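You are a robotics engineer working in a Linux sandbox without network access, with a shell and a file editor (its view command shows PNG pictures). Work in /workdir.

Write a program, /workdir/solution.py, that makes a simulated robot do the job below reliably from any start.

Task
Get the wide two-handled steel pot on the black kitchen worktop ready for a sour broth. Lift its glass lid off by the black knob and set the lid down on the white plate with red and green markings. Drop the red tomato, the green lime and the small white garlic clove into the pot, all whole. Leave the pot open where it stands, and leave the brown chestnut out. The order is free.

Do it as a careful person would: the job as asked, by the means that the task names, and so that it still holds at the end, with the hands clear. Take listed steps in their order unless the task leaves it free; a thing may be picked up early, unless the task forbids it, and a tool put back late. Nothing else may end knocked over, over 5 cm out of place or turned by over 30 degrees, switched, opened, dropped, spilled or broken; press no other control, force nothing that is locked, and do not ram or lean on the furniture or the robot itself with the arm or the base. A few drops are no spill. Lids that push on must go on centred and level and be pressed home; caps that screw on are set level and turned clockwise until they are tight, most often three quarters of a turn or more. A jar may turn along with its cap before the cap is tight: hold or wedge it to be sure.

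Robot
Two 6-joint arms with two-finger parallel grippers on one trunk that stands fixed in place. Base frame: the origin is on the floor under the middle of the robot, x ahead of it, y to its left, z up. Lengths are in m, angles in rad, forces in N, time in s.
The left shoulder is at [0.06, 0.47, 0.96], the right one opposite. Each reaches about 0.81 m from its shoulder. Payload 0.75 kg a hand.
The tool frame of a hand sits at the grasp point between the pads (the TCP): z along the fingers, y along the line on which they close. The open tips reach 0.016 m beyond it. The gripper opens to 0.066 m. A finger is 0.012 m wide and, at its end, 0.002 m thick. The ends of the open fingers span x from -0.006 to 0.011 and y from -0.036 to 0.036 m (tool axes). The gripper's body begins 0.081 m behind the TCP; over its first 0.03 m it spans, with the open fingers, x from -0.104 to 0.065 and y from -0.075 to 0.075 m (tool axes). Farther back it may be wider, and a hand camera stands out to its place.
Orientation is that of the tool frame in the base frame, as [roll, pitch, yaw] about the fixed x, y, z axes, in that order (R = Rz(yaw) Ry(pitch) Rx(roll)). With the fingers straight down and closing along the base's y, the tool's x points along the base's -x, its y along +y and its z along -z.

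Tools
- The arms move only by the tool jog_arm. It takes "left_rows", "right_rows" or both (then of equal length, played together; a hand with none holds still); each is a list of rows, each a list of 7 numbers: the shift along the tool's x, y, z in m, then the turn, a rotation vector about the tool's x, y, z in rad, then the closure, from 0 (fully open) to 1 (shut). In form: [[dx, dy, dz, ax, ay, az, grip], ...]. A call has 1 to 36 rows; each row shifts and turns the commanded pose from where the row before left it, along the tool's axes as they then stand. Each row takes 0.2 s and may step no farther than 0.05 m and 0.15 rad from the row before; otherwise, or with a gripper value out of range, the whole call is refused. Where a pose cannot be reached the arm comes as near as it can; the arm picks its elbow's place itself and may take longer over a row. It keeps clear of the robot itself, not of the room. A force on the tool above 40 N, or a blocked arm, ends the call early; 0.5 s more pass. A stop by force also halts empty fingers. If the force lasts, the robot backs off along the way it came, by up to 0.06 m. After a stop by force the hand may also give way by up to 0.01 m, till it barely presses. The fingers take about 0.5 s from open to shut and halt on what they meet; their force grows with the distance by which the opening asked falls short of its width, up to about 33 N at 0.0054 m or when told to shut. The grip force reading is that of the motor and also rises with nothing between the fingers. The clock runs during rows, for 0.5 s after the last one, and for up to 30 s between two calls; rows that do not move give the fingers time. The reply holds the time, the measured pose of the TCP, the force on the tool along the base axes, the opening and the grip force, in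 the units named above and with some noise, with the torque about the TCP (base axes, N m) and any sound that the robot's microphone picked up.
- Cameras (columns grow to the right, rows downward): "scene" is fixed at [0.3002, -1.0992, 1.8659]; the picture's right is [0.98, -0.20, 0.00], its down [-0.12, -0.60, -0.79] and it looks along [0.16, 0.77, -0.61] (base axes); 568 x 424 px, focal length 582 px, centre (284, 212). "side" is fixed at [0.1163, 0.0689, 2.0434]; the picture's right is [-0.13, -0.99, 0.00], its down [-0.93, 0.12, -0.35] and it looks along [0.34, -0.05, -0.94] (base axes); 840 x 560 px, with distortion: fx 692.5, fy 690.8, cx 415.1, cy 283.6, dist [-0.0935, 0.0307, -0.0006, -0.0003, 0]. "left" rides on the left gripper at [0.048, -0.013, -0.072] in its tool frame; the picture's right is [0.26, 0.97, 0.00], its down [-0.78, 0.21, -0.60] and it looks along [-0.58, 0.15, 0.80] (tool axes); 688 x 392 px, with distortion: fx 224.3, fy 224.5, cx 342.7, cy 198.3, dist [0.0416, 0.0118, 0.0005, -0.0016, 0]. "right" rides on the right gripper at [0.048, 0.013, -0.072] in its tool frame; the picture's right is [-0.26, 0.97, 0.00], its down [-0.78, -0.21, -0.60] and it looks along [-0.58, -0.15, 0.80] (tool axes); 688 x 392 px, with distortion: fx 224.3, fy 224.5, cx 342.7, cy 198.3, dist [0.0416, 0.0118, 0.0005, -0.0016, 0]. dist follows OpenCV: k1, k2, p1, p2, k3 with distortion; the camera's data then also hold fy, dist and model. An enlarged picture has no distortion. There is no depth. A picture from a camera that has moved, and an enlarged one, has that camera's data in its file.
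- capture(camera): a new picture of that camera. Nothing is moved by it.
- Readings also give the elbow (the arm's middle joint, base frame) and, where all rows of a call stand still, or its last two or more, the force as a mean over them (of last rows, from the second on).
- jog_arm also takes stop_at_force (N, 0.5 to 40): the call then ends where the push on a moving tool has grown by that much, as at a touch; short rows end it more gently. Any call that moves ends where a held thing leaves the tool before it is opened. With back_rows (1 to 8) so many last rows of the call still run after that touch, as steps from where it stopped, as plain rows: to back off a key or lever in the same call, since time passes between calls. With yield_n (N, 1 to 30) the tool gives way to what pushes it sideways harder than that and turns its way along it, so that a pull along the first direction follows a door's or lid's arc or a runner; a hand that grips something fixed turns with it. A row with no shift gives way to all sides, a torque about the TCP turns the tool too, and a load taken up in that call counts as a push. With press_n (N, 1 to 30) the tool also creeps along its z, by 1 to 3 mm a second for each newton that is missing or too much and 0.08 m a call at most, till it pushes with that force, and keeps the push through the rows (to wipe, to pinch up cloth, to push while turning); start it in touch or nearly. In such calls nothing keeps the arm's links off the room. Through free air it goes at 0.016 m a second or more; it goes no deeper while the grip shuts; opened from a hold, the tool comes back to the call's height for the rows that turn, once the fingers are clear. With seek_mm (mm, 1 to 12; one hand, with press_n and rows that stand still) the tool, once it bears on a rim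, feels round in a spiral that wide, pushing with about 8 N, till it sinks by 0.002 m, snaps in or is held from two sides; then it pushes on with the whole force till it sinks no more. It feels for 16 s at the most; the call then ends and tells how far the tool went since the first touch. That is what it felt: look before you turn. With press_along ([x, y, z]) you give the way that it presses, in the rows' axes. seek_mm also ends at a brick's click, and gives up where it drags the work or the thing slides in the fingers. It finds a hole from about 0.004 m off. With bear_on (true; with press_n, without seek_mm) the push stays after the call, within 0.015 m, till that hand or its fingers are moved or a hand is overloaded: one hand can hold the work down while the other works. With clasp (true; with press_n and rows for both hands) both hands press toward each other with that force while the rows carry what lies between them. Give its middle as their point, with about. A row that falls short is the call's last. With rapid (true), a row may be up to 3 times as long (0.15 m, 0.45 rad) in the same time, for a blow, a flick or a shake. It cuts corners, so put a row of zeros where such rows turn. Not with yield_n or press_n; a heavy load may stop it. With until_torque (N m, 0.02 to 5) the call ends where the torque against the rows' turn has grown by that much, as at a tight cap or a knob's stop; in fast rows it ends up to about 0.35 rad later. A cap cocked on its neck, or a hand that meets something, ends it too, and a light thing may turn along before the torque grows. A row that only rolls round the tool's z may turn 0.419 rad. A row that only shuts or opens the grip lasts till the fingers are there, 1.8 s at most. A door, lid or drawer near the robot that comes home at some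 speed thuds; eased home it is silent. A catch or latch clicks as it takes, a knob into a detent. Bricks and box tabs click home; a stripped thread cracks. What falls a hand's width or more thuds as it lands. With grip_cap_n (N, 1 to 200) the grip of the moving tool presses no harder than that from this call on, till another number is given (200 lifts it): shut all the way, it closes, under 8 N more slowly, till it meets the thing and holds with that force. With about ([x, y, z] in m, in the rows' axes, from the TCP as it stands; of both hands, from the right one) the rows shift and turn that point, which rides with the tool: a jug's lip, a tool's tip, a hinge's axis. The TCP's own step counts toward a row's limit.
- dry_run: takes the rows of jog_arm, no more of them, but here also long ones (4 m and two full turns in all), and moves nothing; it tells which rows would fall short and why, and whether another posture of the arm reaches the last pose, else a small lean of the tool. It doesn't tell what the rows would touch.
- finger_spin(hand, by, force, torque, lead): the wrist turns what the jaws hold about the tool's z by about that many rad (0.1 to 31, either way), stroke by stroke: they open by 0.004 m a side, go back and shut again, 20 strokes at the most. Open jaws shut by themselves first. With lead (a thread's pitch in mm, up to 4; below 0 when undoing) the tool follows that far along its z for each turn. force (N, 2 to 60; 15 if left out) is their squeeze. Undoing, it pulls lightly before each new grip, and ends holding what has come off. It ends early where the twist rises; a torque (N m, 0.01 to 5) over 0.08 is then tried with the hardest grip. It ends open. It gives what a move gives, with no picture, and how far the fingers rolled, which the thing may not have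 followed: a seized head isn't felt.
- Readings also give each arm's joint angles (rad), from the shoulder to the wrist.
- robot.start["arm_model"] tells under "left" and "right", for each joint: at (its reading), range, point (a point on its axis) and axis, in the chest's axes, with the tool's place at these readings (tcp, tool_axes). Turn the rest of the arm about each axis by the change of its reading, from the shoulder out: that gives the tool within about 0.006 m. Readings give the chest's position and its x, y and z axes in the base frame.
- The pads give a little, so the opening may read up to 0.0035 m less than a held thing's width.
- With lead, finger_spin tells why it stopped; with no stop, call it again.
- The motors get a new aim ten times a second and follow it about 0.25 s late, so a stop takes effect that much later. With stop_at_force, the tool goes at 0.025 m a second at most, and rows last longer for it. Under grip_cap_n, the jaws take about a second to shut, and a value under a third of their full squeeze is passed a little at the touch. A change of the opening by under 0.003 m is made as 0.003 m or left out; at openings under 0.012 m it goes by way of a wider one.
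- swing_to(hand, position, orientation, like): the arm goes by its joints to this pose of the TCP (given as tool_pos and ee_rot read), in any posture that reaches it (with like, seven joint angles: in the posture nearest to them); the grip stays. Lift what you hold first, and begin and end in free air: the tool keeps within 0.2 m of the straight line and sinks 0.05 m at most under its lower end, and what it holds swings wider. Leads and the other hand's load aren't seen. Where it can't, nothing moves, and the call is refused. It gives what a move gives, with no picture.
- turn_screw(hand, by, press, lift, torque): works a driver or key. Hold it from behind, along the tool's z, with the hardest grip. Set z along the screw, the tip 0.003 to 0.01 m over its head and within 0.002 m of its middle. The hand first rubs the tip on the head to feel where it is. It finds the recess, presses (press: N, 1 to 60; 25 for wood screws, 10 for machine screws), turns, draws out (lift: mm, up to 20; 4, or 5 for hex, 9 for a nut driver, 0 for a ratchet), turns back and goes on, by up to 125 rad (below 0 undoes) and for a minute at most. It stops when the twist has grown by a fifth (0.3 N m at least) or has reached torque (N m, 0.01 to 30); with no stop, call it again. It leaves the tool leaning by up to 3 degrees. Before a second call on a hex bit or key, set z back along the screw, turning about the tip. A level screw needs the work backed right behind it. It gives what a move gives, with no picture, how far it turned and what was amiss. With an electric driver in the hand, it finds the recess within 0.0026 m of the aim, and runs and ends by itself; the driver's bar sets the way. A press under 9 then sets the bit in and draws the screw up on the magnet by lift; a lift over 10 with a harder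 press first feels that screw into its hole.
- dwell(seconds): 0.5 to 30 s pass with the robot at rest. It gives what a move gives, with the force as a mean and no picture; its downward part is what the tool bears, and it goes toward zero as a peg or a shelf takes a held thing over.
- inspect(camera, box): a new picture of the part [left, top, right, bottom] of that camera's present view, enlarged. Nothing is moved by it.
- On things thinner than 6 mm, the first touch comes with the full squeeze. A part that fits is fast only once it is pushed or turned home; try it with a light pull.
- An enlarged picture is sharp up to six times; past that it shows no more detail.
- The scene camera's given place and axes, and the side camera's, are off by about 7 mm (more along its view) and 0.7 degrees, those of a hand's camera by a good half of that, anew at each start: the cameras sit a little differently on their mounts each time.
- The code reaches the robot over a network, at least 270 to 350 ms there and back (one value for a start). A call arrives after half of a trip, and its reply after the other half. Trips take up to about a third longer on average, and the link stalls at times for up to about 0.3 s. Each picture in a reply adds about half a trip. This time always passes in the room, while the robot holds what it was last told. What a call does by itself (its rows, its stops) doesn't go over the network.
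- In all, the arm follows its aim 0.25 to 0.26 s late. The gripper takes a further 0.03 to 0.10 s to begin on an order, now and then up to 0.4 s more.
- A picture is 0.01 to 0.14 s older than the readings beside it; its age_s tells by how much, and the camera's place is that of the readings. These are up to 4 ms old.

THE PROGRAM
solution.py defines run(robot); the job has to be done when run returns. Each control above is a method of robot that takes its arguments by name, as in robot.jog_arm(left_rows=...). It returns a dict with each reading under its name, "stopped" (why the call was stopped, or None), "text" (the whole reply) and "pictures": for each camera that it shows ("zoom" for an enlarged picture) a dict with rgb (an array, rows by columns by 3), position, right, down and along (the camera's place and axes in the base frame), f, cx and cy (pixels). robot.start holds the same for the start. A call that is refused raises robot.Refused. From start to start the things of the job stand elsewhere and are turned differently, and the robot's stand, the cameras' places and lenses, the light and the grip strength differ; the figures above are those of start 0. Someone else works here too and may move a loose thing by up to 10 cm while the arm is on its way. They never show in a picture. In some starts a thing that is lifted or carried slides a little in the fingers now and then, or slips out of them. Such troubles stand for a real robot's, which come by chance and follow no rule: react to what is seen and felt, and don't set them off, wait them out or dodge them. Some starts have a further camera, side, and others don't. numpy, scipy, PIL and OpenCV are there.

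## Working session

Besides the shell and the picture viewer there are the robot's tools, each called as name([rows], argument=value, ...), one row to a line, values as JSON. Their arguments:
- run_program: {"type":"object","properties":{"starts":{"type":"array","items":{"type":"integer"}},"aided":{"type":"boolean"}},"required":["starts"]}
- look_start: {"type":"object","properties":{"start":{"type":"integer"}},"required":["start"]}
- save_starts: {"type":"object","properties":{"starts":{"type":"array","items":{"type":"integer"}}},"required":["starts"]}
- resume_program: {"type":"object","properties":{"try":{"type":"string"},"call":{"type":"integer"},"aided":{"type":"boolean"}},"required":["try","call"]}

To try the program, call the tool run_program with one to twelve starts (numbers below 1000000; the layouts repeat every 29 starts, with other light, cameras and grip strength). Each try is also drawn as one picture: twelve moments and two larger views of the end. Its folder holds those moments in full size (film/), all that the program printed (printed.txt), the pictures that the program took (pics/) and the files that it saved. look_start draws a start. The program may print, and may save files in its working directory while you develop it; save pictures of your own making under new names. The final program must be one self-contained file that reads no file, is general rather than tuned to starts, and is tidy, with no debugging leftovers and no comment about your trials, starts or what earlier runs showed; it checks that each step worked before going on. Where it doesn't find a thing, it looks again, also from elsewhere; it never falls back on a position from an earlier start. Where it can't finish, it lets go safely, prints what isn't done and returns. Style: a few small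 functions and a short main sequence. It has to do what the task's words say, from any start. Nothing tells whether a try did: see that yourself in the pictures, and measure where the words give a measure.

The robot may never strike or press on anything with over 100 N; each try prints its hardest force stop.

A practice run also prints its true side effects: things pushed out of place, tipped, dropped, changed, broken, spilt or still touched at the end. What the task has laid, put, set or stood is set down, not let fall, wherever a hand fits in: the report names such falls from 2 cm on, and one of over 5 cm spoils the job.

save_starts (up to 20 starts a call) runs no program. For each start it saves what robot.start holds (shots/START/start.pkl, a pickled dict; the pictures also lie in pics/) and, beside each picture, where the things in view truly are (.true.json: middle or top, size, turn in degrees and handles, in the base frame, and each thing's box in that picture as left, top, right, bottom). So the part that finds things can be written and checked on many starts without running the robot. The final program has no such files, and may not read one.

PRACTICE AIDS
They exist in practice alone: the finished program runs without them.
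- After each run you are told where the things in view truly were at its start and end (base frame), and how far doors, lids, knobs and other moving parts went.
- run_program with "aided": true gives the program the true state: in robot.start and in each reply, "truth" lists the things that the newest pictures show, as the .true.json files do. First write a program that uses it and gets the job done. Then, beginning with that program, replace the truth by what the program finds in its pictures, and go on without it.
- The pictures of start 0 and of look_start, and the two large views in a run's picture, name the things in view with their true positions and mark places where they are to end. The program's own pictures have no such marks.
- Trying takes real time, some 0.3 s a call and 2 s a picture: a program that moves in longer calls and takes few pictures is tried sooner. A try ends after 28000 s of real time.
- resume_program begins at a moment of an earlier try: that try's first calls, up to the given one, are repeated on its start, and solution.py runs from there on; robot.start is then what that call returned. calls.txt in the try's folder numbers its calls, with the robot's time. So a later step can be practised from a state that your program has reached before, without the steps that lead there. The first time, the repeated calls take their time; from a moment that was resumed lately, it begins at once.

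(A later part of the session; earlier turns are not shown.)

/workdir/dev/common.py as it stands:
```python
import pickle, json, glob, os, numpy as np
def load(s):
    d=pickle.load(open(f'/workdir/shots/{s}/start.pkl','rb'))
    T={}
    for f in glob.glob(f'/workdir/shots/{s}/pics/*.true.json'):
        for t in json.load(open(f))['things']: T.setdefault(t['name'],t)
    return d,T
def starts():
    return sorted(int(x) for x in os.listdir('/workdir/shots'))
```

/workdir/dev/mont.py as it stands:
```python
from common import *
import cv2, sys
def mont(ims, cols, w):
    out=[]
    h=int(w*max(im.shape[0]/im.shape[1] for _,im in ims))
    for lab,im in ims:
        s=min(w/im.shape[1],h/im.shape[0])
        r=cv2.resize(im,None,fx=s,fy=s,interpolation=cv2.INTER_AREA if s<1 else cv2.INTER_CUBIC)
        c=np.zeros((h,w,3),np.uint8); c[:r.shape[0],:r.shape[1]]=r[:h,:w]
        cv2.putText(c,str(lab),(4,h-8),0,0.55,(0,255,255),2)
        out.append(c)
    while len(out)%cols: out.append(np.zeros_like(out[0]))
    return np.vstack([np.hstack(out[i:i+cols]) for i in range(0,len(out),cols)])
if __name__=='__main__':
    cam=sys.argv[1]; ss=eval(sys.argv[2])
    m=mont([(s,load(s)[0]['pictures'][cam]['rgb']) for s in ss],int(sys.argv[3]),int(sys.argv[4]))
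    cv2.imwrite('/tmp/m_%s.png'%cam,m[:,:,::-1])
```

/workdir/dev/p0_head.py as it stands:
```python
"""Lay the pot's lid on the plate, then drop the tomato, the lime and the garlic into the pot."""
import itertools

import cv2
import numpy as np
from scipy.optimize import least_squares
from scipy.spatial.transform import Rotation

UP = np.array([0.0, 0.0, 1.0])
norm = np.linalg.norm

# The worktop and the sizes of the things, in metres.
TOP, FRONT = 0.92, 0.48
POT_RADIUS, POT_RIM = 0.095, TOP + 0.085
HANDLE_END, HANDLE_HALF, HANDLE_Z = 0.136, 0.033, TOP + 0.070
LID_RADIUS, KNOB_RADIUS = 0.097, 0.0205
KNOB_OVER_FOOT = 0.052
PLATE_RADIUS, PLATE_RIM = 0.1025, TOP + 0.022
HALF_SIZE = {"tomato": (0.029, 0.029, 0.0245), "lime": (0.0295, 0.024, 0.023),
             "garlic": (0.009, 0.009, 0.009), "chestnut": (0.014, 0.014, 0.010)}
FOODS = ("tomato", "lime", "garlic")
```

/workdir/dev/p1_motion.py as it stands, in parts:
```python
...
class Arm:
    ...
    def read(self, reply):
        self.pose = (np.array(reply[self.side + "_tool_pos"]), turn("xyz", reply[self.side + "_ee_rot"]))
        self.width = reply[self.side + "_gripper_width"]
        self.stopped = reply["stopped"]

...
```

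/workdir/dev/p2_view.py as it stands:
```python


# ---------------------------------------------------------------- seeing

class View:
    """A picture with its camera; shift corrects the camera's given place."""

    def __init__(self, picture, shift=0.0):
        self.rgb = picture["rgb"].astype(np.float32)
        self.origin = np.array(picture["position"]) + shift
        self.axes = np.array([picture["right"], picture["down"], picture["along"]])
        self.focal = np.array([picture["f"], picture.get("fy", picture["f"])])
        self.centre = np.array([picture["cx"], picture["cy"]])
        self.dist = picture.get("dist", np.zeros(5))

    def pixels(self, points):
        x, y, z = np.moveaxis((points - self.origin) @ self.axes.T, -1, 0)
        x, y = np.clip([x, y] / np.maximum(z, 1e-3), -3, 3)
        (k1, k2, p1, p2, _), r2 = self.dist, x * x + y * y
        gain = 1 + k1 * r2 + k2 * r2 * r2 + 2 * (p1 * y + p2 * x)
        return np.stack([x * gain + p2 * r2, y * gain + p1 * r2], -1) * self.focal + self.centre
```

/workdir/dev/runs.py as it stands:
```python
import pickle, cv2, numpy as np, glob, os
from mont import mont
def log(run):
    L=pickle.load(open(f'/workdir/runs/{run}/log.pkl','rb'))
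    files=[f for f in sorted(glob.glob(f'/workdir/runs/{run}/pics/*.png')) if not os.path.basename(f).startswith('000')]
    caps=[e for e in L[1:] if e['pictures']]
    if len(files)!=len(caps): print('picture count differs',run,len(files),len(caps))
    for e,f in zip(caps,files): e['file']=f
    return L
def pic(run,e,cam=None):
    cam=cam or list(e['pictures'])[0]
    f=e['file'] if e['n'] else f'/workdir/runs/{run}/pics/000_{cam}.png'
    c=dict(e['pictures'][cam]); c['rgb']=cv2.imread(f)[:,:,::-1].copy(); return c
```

View /tmp/a.png

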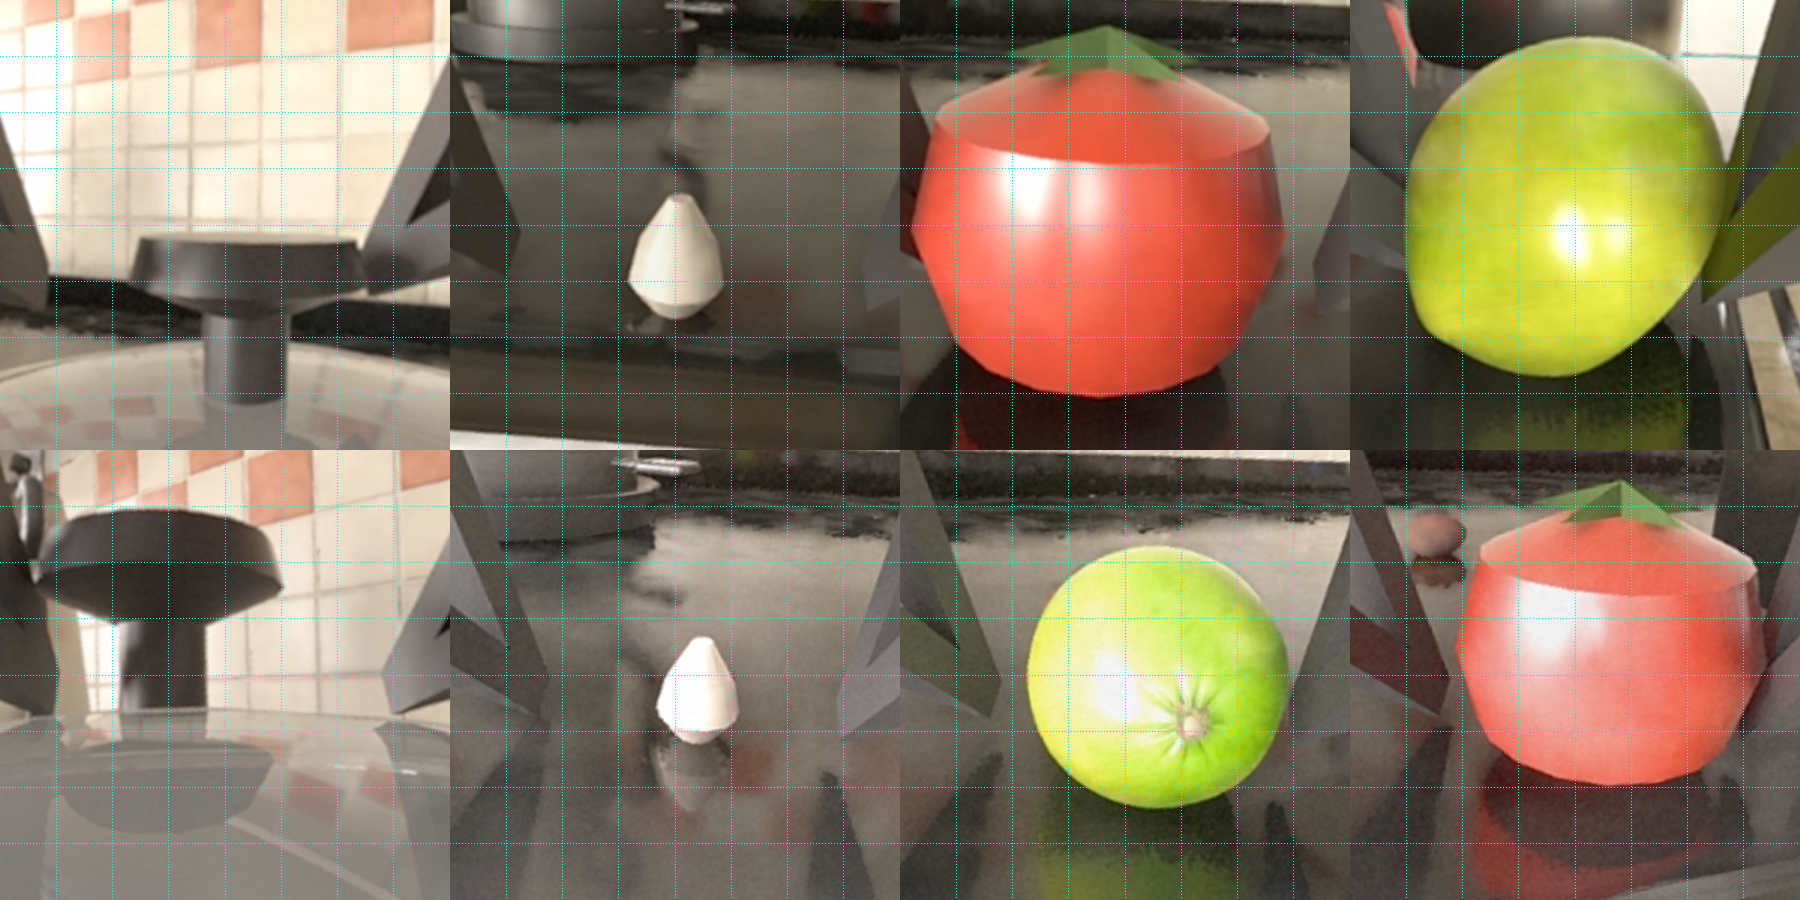

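View /tmp/b.png

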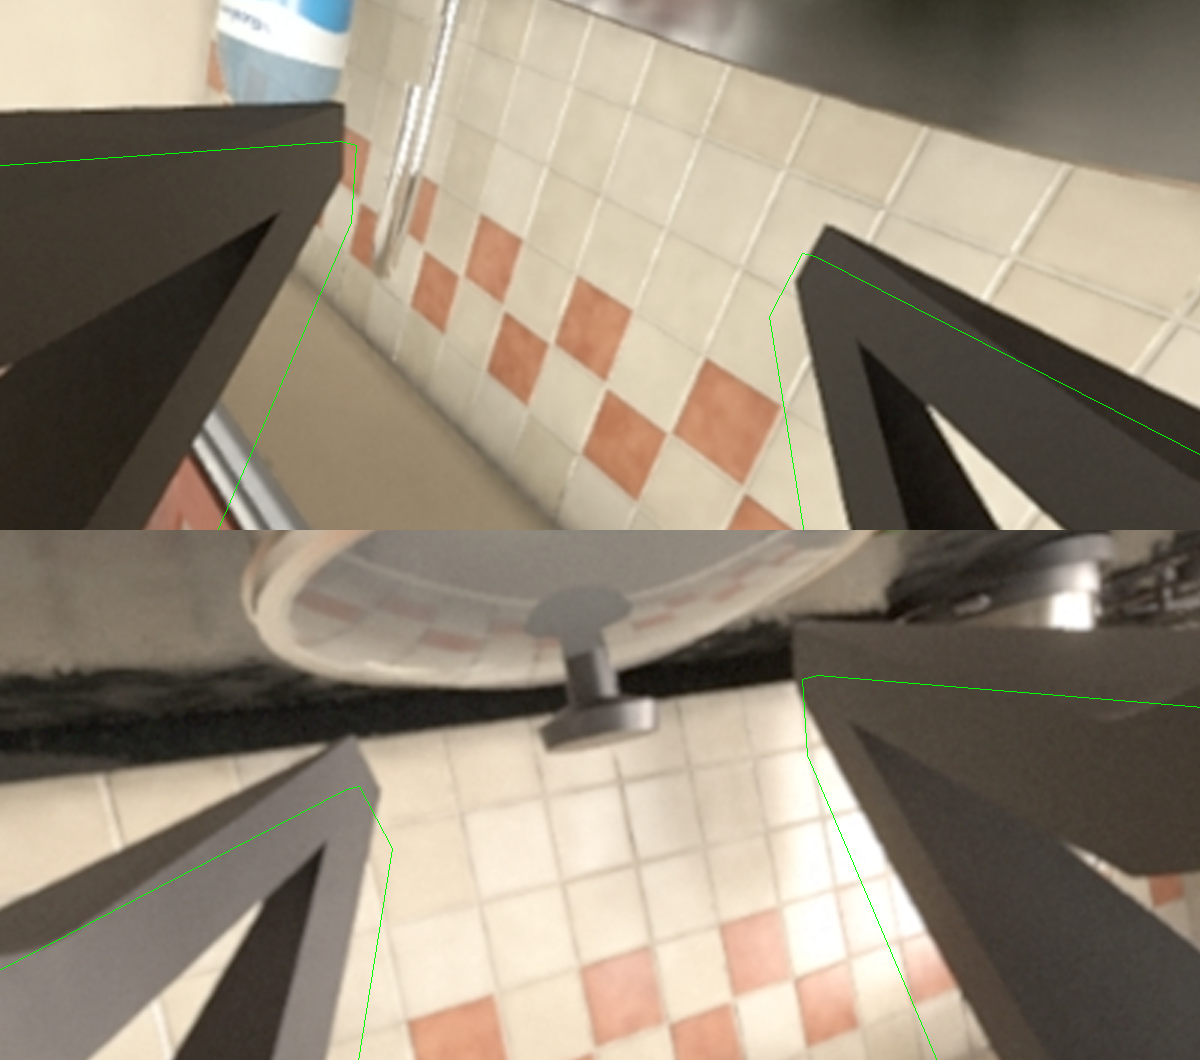

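```bash
cd /workdir/dev; cat > t_finger.py <<'E'
from common import *
from runs import *
exec(open('p0_head.py').read()+open('p2_view.py').read())
from scipy.optimize import minimize
def sample(img,px):
    sh=px.shape[:-1]; p=px.reshape(-1,px.shape[-2],2).astype('f4')
    return cv2.remap(img,p[...,0],p[...,1],cv2.INTER_LINEAR,borderMode=cv2.BORDER_REPLICATE).reshape(*sh,-1)
def model(a):
    xa,sa,xb,sbx,sby=a; out=[]
    for s in (1,-1):
        L=0.04
        out.append((np.array([xa-sa*L,0.033*s,0.016-L]),np.array([xa,0.033*s,0.016]),14))
        out.append((np.array([xa,0.033*s,0.016]),np.array([xb,0.033*s,0.016]),8))
        out.append((np.array([xb,0.035*s,0.016]),np.array([xb+sbx*L*0.7,(0.035+sby*L*0.7)*s,0.016-L*0.7]),14))
    return out
def prep(d,h,picture=None):
    v=View(picture or d['pictures'][h]); p=np.array(d[h+'_tool_pos']); R=Rotation.from_euler('xyz',d[h+'_ee_rot']).as_matrix()
    v.origin=R.T@(v.origin-p); v.axes=v.axes@R; v.L=np.log(cv2.GaussianBlur(v.rgb,(0,0),0.8)+15); return v
def score(v,a,shifts,dl=1.5):
    P=[];N=[]
    for p,q,n in model(a):
        t=((np.arange(n)+0.5)/n)[:,None]; P.append(p+(q-p)*t); e=np.diff(v.pixels(np.array([p,q])),axis=0)[0]; e/=norm(e); N+=[[e[1],-e[0]]]*n
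    P=np.vstack(P);N=np.array(N)
    px=v.pixels(shifts[:,None]+P)
    c=norm(sample(v.L,px+dl*N)-sample(v.L,px-dl*N),axis=-1)
    return (c/(c+0.5)).mean(1)
def grid(span,step): 
    r=np.arange(-span,span+1e-9,step); return np.array(list(itertools.product(r,r,r)))
def fit(v,a):
    g=grid(0.010,0.001); s=score(v,a,g,2.0); b=g[s.argmax()]
    g=b+grid(0.0015,0.0003); s=score(v,a,g); return g[s.argmax()],s.max()
if __name__=='__main__':
    V=[prep(load(s)[0],h) for s in starts() for h in ('left','right')]
    print(np.mean([v.origin for v in V[::2]],0),np.mean([v.origin for v in V[1::2]],0))
    a=np.array([0.0,0.3,0.011,0.2,0.3])
    for it in range(4):
        S=[fit(v,a) for v in V]; sh=np.array([s[0] for s in S]); 
        print(it,a.round(4),'mean',(np.median(sh[::2],0)*1000).round(2),(np.median(sh[1::2],0)*1000).round(2),'sd',(sh.std(0)*1000).round(2),'score',np.mean([s[1] for s in S]).round(3),np.min([s[1] for s in S]).round(3))
        sc=np.array([0.001,0.05,0.001,0.05,0.05])
        r=minimize(lambda x:-np.mean([score(v,a+x*sc,s[None]+grid(0.0005,0.0005)).max() for v,s in zip(V[:30],sh)]),np.zeros(5),method='Nelder-Mead',options=dict(maxfev=70,initial_simplex=np.vstack([np.zeros(5),np.eye(5)])))
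        a=a+r.x*sc; a[[0,2]]+=np.median(sh[:,0])
    print(a); print((sh*1000).round(1)[:40].reshape(-1,6))
E
time python3 t_finger.py
```

```text
[ 0.0482394  -0.01281506 -0.07275378] [ 0.04828954  0.01281511 -0.07262713]
0 [0.    0.3   0.011 0.2   0.3  ] mean [-2.   -0.35 -0.1 ] [-1.45  0.3  -0.15] sd [3.55 2.86 3.69] score 0.422 0.345
1 [-0.0009  0.1934  0.0088  0.2287  0.3476] mean [-0.7  -0.85  0.05] [-0.15  0.65  0.3 ] sd [3.21 2.8  3.69] score 0.502 0.414
2 [-0.0015  0.1809  0.0082  0.2312  0.3494] mean [-0.   -0.85  0.05] [0.15 0.7  0.3 ] sd [3.2  2.77 3.73] score 0.504 0.418
3 [-0.0014  0.1808  0.0082  0.2308  0.3492] mean [-0.   -0.85  0.2 ] [0.15 0.7  0.45] sd [3.21 2.78 3.74] score 0.505 0.419
[-0.00141627  0.17934795  0.0081783   0.23166742  0.34473981]
[[ 4.3 -1.3 -4.2  3.3  1.3  5.1]
 [ 1.  -3.3  1.   5.7  1.7 -1. ]
 [ 3.  -2.4  0.3  4.   0.7 -2.4]
 [-4.  -3.4  2.3 -4.7 -3.   2.4]
 [-3.7  3.7  4.1  5.3 -3.  -0. ]
 [-0.  -2.  -3.4 -4.3 -4.3  1.6]
 [ 1.7 -2.7 -2.7 -3.4  0.3  3.8]
 [-2.  -3.  -1.   1.3  1.  -1. ]
 [-6.  -4.6  1.1  2.7 -0.  -0.4]
 [ 3.   1.3  4.  -0.3 -0.3 -3.4]
 [-0.3  1.3 -0.4  3.3  2.7 -1.6]
 [ 1.4 -4.3  1.3 -1.  -7.3  5.3]
 [-8.3  1.   8.3  3.  -3.4  6.4]
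 [ 3.4  3.3 -4.4  2.  -1.7 -2. ]
 [-3.  -1.  -0.7 -1.   2.   4. ]
 [-2.   0.7 10.3 -0.3 -1.   8. ]
 [-0.  -1.7 -2.4  1.7 -2.  -1. ]
 [-2.7 -0.3 -0.  -1.   3.4  0.3]
 [-6.   0.3 11.2 -0.7 -1.7 -3.3]
 [-3.7  2.   5.7  1.7  2.3 -0.7]]
real	1m12.931s
user	1m3.765s
sys	0m12.920s
```

```bash
cd /workdir/dev; cat > t_f2.py <<'E'
from t_finger import *
a=np.array([-0.0014,0.18,0.0082,0.23,0.345]); ims=[]
for s,h in [(12,'left'),(15,'left'),(18,'left'),(15,'right'),(11,'right'),(0,'left'),(0,'right'),(8,'left'),(4,'right')]:
    v=prep(load(s)[0],h); sh,sc=fit(v,a)
    im=cv2.resize((255*(v.rgb/255)**0.6).astype(np.uint8),None,fx=2,fy=2)
    for p,q,n in model(a):
        for x in v.pixels(sh+p+(q-p)*np.linspace(0,1,8)[:,None])*2+0.5: cv2.circle(im,(int(round(x[0])),int(round(x[1]))),1,(0,255,0),-1)
    ims.append(((s,h,round(float(sc),2)),im[160:560,380:1000]))
cv2.imwrite('/tmp/a.png',mont(ims,3,620)[:,:,::-1])
for r,s in (('005_start0',0),('005_start18',18)):
    L=log(r)
    for h in ('left','right'):
        print(s,h,'start',(1000*fit(prep(load(s)[0],h),a)[0]).round(1))
        for e in L:
            if e['tag'] and e['tag'][0]==h and e['tag'][2] in (0.14,0.07,'dropped'):
                sh,sc=fit(prep(L[e['n']-1],h,pic(r,e)),a); print('   ',e['tag'],(1000*sh).round(1),sc)
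E
python3 t_f2.py
```

```text
0 left start [ 4.3 -1.3 -4.2]
    ('left', 'garlic', 'dropped') [ 3.7 -1.  -3.4] 0.7409963
    ('left', 'lime', 'dropped') [ 4.3 -1.3 -3.9] 0.74993795
    ('left', 'tomato', 'dropped') [ 4.3 -1.3 -3.9] 0.74961144
0 right start [3.3 1.3 5.1]
    ('right', 'lid', 0.14) [3.3 0.7 5. ] 0.62525666
    ('right', 'lid', 0.07) [3.3 1.  5.1] 0.60433894
18 left start [-6.   0.3 11.2]
    ('left', 'garlic', 'dropped') [-6.  -0.  10.6] 0.45828745
    ('left', 'lime', 'dropped') [-5.3  0.3 11.5] 0.4156721
    ('left', 'tomato', 'dropped') [-6.   0.3 10. ] 0.4534818
18 right start [-0.7 -2.  -3. ]
    ('right', 'lid', 0.14) [-2.3 -3.6  0.9] 0.55254793
    ('right', 'lid', 0.07) [-1.  -1.3 -2. ] 0.56218636
```

View /tmp/a.png

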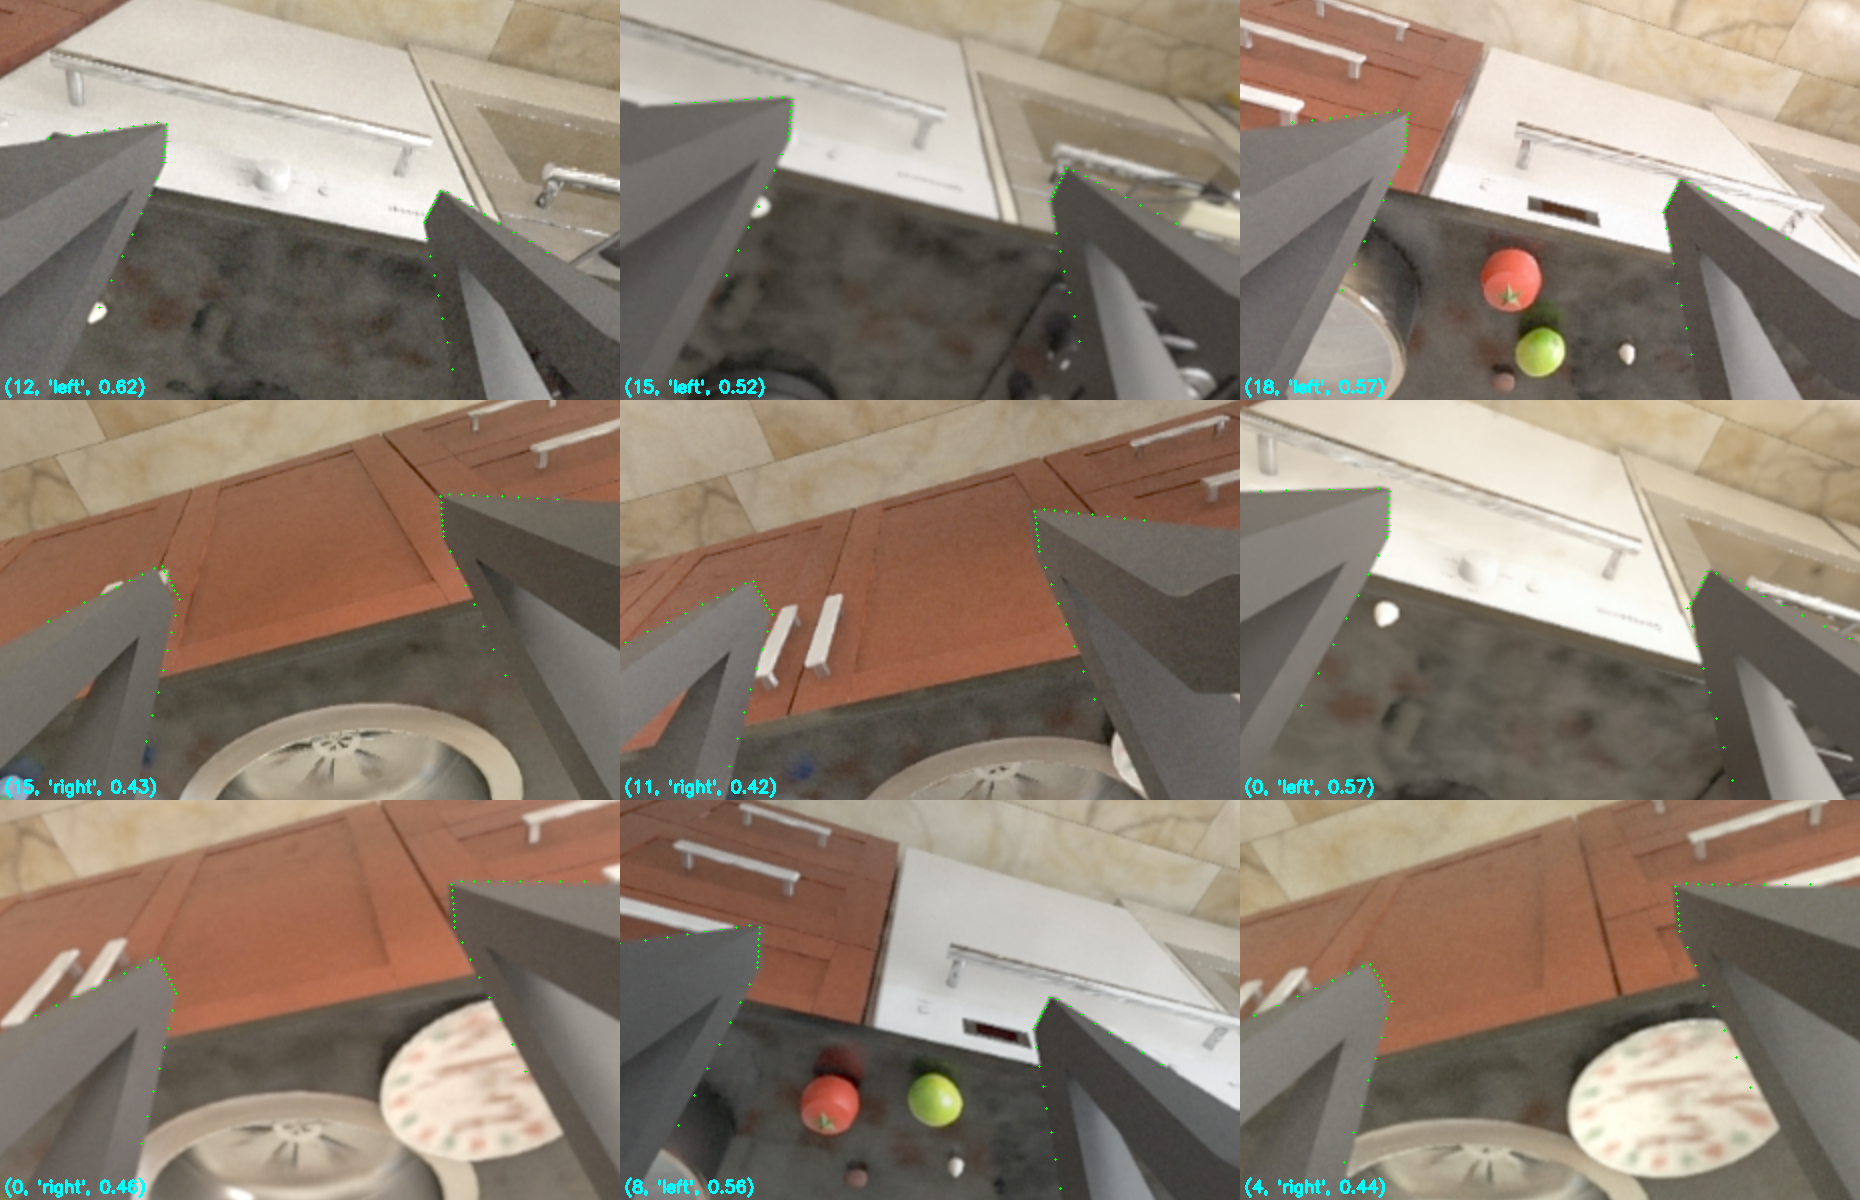

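```bash
cd /workdir; ls; ls dev runs; wc -l dev/*.py; cat dev/p0_head.py dev/p1_motion.py
```

```text
dev
pics
runs
shots
solution.py
start0
dev:
common.py
grid.py
head.py
job_aided.py
job_id.py
mont.py
p0_head.py
p1_motion.py
p2_view.py
rec.py
runs.py
t22.py
t_f2.py
t_finger.py
t_plan.py
t_shape.py

runs:
003_start0
004_start2
005_start0
005_start18
006_start18
006_start5
    9 dev/common.py
   23 dev/grid.py
   32 dev/head.py
  102 dev/job_aided.py
   22 dev/job_id.py
   17 dev/mont.py
   21 dev/p0_head.py
  203 dev/p1_motion.py
   21 dev/p2_view.py
   22 dev/rec.py
   13 dev/runs.py
   11 dev/t22.py
   16 dev/t_f2.py
   42 dev/t_finger.py
   23 dev/t_plan.py
   34 dev/t_shape.py
  611 total
"""Lay the pot's lid on the plate, then drop the tomato, the lime and the garlic into the pot."""
import itertools

import cv2
import numpy as np
from scipy.optimize import least_squares
from scipy.spatial.transform import Rotation

UP = np.array([0.0, 0.0, 1.0])
norm = np.linalg.norm

# The worktop and the sizes of the things, in metres.
TOP, FRONT = 0.92, 0.48
POT_RADIUS, POT_RIM = 0.095, TOP + 0.085
HANDLE_END, HANDLE_HALF, HANDLE_Z = 0.136, 0.033, TOP + 0.070
LID_RADIUS, KNOB_RADIUS = 0.097, 0.0205
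KNOB_OVER_FOOT = 0.052
PLATE_RADIUS, PLATE_RIM = 0.1025, TOP + 0.022
HALF_SIZE = {"tomato": (0.029, 0.029, 0.0245), "lime": (0.0295, 0.024, 0.023),
             "garlic": (0.009, 0.009, 0.009), "chestnut": (0.014, 0.014, 0.010)}
FOODS = ("tomato", "lime", "garlic")


# ---------------------------------------------------------------- the arms

def turn(axes, angles):
    return Rotation.from_euler(axes, angles).as_matrix()


class Arm:
    """One arm: its kinematics, its latest readings and its moves. A pose is (place, axes)."""

    def __init__(self, robot, side):
        self.robot, self.side, self.grip = robot, side, 0.0
        model = robot.start["arm_model"][side]
        chain = np.array([model["point"][1], model["point"][3], model["point"][5], model["tcp"]])
        self.shoulder = chain[0] + robot.start["chest position"]
        self.upper, self.fore, self.hand = norm(np.diff(chain, axis=0), axis=1)
        self.read(robot.start)

    def read(self, reply):
        self.pose = (np.array(reply[self.side + "_tool_pos"]), turn("xyz", reply[self.side + "_ee_rot"]))
        self.width = reply[self.side + "_gripper_width"]
        self.stopped = reply["stopped"]

    def axes_for(self, place, tilt, swing=0.0, roll=0.0):
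        """Tool axes with the fingers tilted from straight down, away from the shoulder."""
        x, y, _ = place - self.shoulder
        return turn("ZYZ", [np.arctan2(y, x) + swing, np.pi - tilt, roll])

    def joints(self, pose):
        """Bearing, upper arm's lean, elbow's bend and the three wrist angles of a pose."""
        place, axes = pose
        x, y, z = wrist = place - self.hand * axes[:, 2] - self.shoulder
        cos = (wrist @ wrist - self.upper ** 2 - self.fore ** 2) / (2 * self.upper * self.fore)
        bend = np.arccos(np.clip(cos, -1, 1))
        lean = np.arctan2(np.hypot(x, y), z) - np.arctan2(self.fore * np.sin(bend), self.upper + self.fore * np.cos(bend))
        m = turn("ZY", [np.arctan2(y, x), lean + bend]).T @ axes
        return np.array([np.arctan2(y, x), lean, bend, np.arctan2(m[1, 2], m[0, 2]),
                         np.arccos(np.clip(m[2, 2], -1, 1)), np.arctan2(m[2, 1], -m[2, 0])])

    def pose_at(self, q):
        fore = turn("ZY", [q[0], q[1] + q[2]])
        axes = fore @ turn("ZYZ", q[3:])
        elbow = self.shoulder + self.upper * turn("ZY", q[:2])[:, 2]
        return elbow + self.fore * fore[:, 2] + self.hand * axes[:, 2], axes

    def reaches(self, pose):
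        """Within the joints' ranges, with neither the elbow nor the wrist straight."""
        _, lean, bend, twist, pitch, spin = self.joints(pose)
        return lean < 1.38 and 0.28 < bend < 2.6 and 0.2 < pitch < 2.1 and abs(twist) < 1.9 and abs(spin) < 2.6

    def at_height(self, pose, z):
        """The pose moved to that height, and drawn toward the shoulder as far as the reach demands."""
        place, axes = np.array([*pose[0][:2], z]), pose[1]
        inward = (self.shoulder - place) * [1, 1, 0]
        while self.joints((place, axes))[2] < 0.3:
            place = place + 0.002 * inward / norm(inward)
        return place, axes

    def path(self, poses, step):
        """Closely spaced poses from the first through the others, by way of the joints."""
        path = [poses[0]]
        for a, b in zip(poses, poses[1:]):
            qa, qb = self.joints(a), self.joints(b)
            count = int(max(norm(b[0] - a[0]) * 1.15 / step, abs(qb - qa)[[0, 3, 4, 5]].max() / 0.09)) + 1
            path += [self.pose_at(qa + (qb - qa) * k / count) for k in range(1, count)] + [b]
        return path

    def jog(self, rows, **options):
        self.read(self.robot.jog_arm(**{self.side + "_rows": rows}, **options))

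    def move(self, *poses, step=0.03, **options):
        """Go through the poses; False where the move was stopped on the way."""
        path, rows = self.path([self.pose, *poses], step), []
        for (p, a), (q, b) in zip(path, path[1:]):
            spin = Rotation.from_matrix(a.T @ b).as_rotvec()
            parts = int(max(norm(q - p) / 0.048, norm(spin) / 0.14)) + 1
            rows += [[*(a.T @ (q - p) / parts).tolist(), *(spin / parts).tolist(), self.grip]] * parts
        for first in range(0, len(rows), 36):
            self.jog(rows[first:first + 36], **options)
            if self.stopped:
                return False
        return True

    def settle(self, pose, within=0.001, step=0.012):
        """Go to the pose and make up for what the soft joints leave short."""
        for _ in range(4):
            if not self.move(pose, step=step):
                return False
            if norm(self.pose[0] - pose[0]) < within:
                break
        return True

    def set_grip(self, closure, **options):
        self.grip = closure
        self.jog([[0, 0, 0, 0, 0, 0, closure]] * 4, **options)


# ---------------------------------------------------------------- room for the hand

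def box_points(*spans):
    return np.array(list(itertools.product(*[np.linspace(a, b, int((b - a) / 0.016) + 2) for a, b in spans])))


FINGERTIPS = np.vstack([box_points((-0.006, 0.006), sorted((0.033 * s, 0.038 * s)), (-0.004, 0.016)) for s in (1, -1)])
HAND = np.vstack([box_points((-0.015, 0.015), sorted((0.033 * s, 0.048 * s)), (-0.030, -0.022)) for s in (1, -1)]
                 + [box_points((-0.024, 0.024), sorted((0.033 * s, 0.058 * s)), (-0.066, -0.045)) for s in (1, -1)]
                 + [box_points((-0.022, 0.022), (-0.075, 0.075), (-0.100, -0.068)),      # rail
                    box_points((0.036, 0.064), (-0.024, 0.024), (-0.090, -0.070)),       # camera
                    box_points((-0.115, -0.070), (-0.022, 0.022), (-0.125, -0.094)),     # bracket
                    box_points((-0.036, 0.036), (-0.036, 0.036), (-0.200, -0.110))[::3]])  # wrist


def outside(*overhangs):
    """Distance to a block, from how far a point lies beyond each of its pairs of faces."""
    overhangs = np.array(overhangs)
    return norm(np.maximum(overhangs, 0), axis=0) + np.minimum(overhangs.max(axis=0), 0)


def gaps(points, things):
    """How far each point is from the nearest of the things."""
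    z, found = points[:, 2], [np.full(len(points), 0.2)]
    for name, thing in things.items():
        x, y, height = ((points - thing.place) @ turn("z", thing.yaw)).T
        radius = np.hypot(x, y)
        if name == "pot":
            found.append(outside(abs(radius - POT_RADIUS + 0.002) - 0.002, z - POT_RIM))
            found.append(outside(POT_RADIUS - abs(x), abs(x) - HANDLE_END, abs(y) - HANDLE_HALF, abs(z - HANDLE_Z) - 0.006))
        elif name == "lid":
            found.append(outside(radius - LID_RADIUS, height + 0.022 + 0.022 * (radius / LID_RADIUS) ** 2))
            found.append(outside(radius - KNOB_RADIUS, height - 0.006))
        elif name == "plate":
            found.append(outside(radius - PLATE_RADIUS, z - PLATE_RIM))
        else:
            found.append(np.hypot(radius, height) - max(HALF_SIZE[name]))
    return np.min(found, axis=0)


def room(poses, things):
    """The least gap between the hand and the things or the worktop, over those poses."""
    body = np.vstack([place + HAND @ axes.T for place, axes in poses])
    tips = np.vstack([place + FINGERTIPS @ axes.T for place, axes in poses])
    return min(gaps(np.vstack([body, tips]), things).min(), body[:, 2].min() - TOP)


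class Thing:
    """Where a thing is: the middle of a food or of the lid's knob, the centre of a rim."""

    def __init__(self, place, yaw=0.0):
        self.place, self.yaw = np.array(place, float), yaw


def without(things, *names):
    return {name: thing for name, thing in things.items() if name not in names}


def backed(pose, distance):
    return pose[0] - distance * pose[1][:, 2], pose[1]


def grasp_pose(name, place, axes):
    """The hand's pose with the thing between the pads and the fingertips just over the worktop."""
    tips = place[2] + (FINGERTIPS @ axes[2]).min() - TOP
    return backed((place, axes), max(0.0, 0.0025 - tips) / -axes[2, 2])


def plan_grasp(arm, name, things):
    """The best way for this arm to take a food, as (cost, pose); the cost is infinite if there is none."""
    thing, others, best = things[name], without(things, name), (np.inf, None)
    for tilt, swing, roll in itertools.product(np.radians([25, 32, 39, 45, 50, 55, 60, 64]),
                                               np.radians(range(-60, 61, 12)), np.radians(range(-60, 61, 15))):
        axes = arm.axes_for(thing.place, tilt, swing, roll)
        slant = abs(axes[2, 1])
        cost = 1.5 * abs(tilt - 0.58) + 0.5 * abs(swing) + 0.4 * abs(roll) + 2 * slant
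        if name == "lime":
            cost += 0.9 * abs(axes[:, 1] @ turn("z", thing.yaw)[:, 0]) ** 2
        if cost > best[0] or slant > (0.05 if name == "garlic" else 0.3):
            continue
        pose = grasp_pose(name, thing.place, axes)
        way = [backed(pose, d) for d in (0, 0.03, 0.06, 0.1)]
        if all(map(arm.reaches, way)):
            gap = room(way, others)
            cost += 2.5 * max(0, 0.6 - arm.joints(pose)[2]) + 150 * max(0, 0.022 - gap)
            if gap > 0.002 and cost < best[0]:
                best = cost, pose
    return best


def plan_drop(arm, name, things, held=np.zeros(3)):
    """The pose that holds a food lowest in the pot with room to spare, or None if it is out of reach."""
    pot, best = things["pot"].place, (np.inf, None)
    inward = (arm.shoulder - pot) * [1, 1, 0] / norm((arm.shoulder - pot)[:2])
    widest = POT_RADIUS - max(HALF_SIZE[name]) - 0.024
    for z, shift, tilt in itertools.product(POT_RIM + np.arange(-0.03, 0.051, 0.01), np.linspace(-0.015, widest, 7),
                                            np.radians([15, 25, 35, 45, 55, 62, 68, 74])):
        place = np.array([*(pot + shift * inward)[:2], z])
        axes = arm.axes_for(place, tilt)
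        pose, cost = (place - axes @ held, axes), z + 0.2 * abs(shift) + 0.005 * tilt
        if cost < best[0] and arm.reaches(pose):
            way = [pose, arm.at_height(pose, z + 0.02), arm.at_height(pose, POT_RIM + 0.055)]
            if room(way, without(things, name)) > 0.016:
                best = cost, pose
    return best[1]
```

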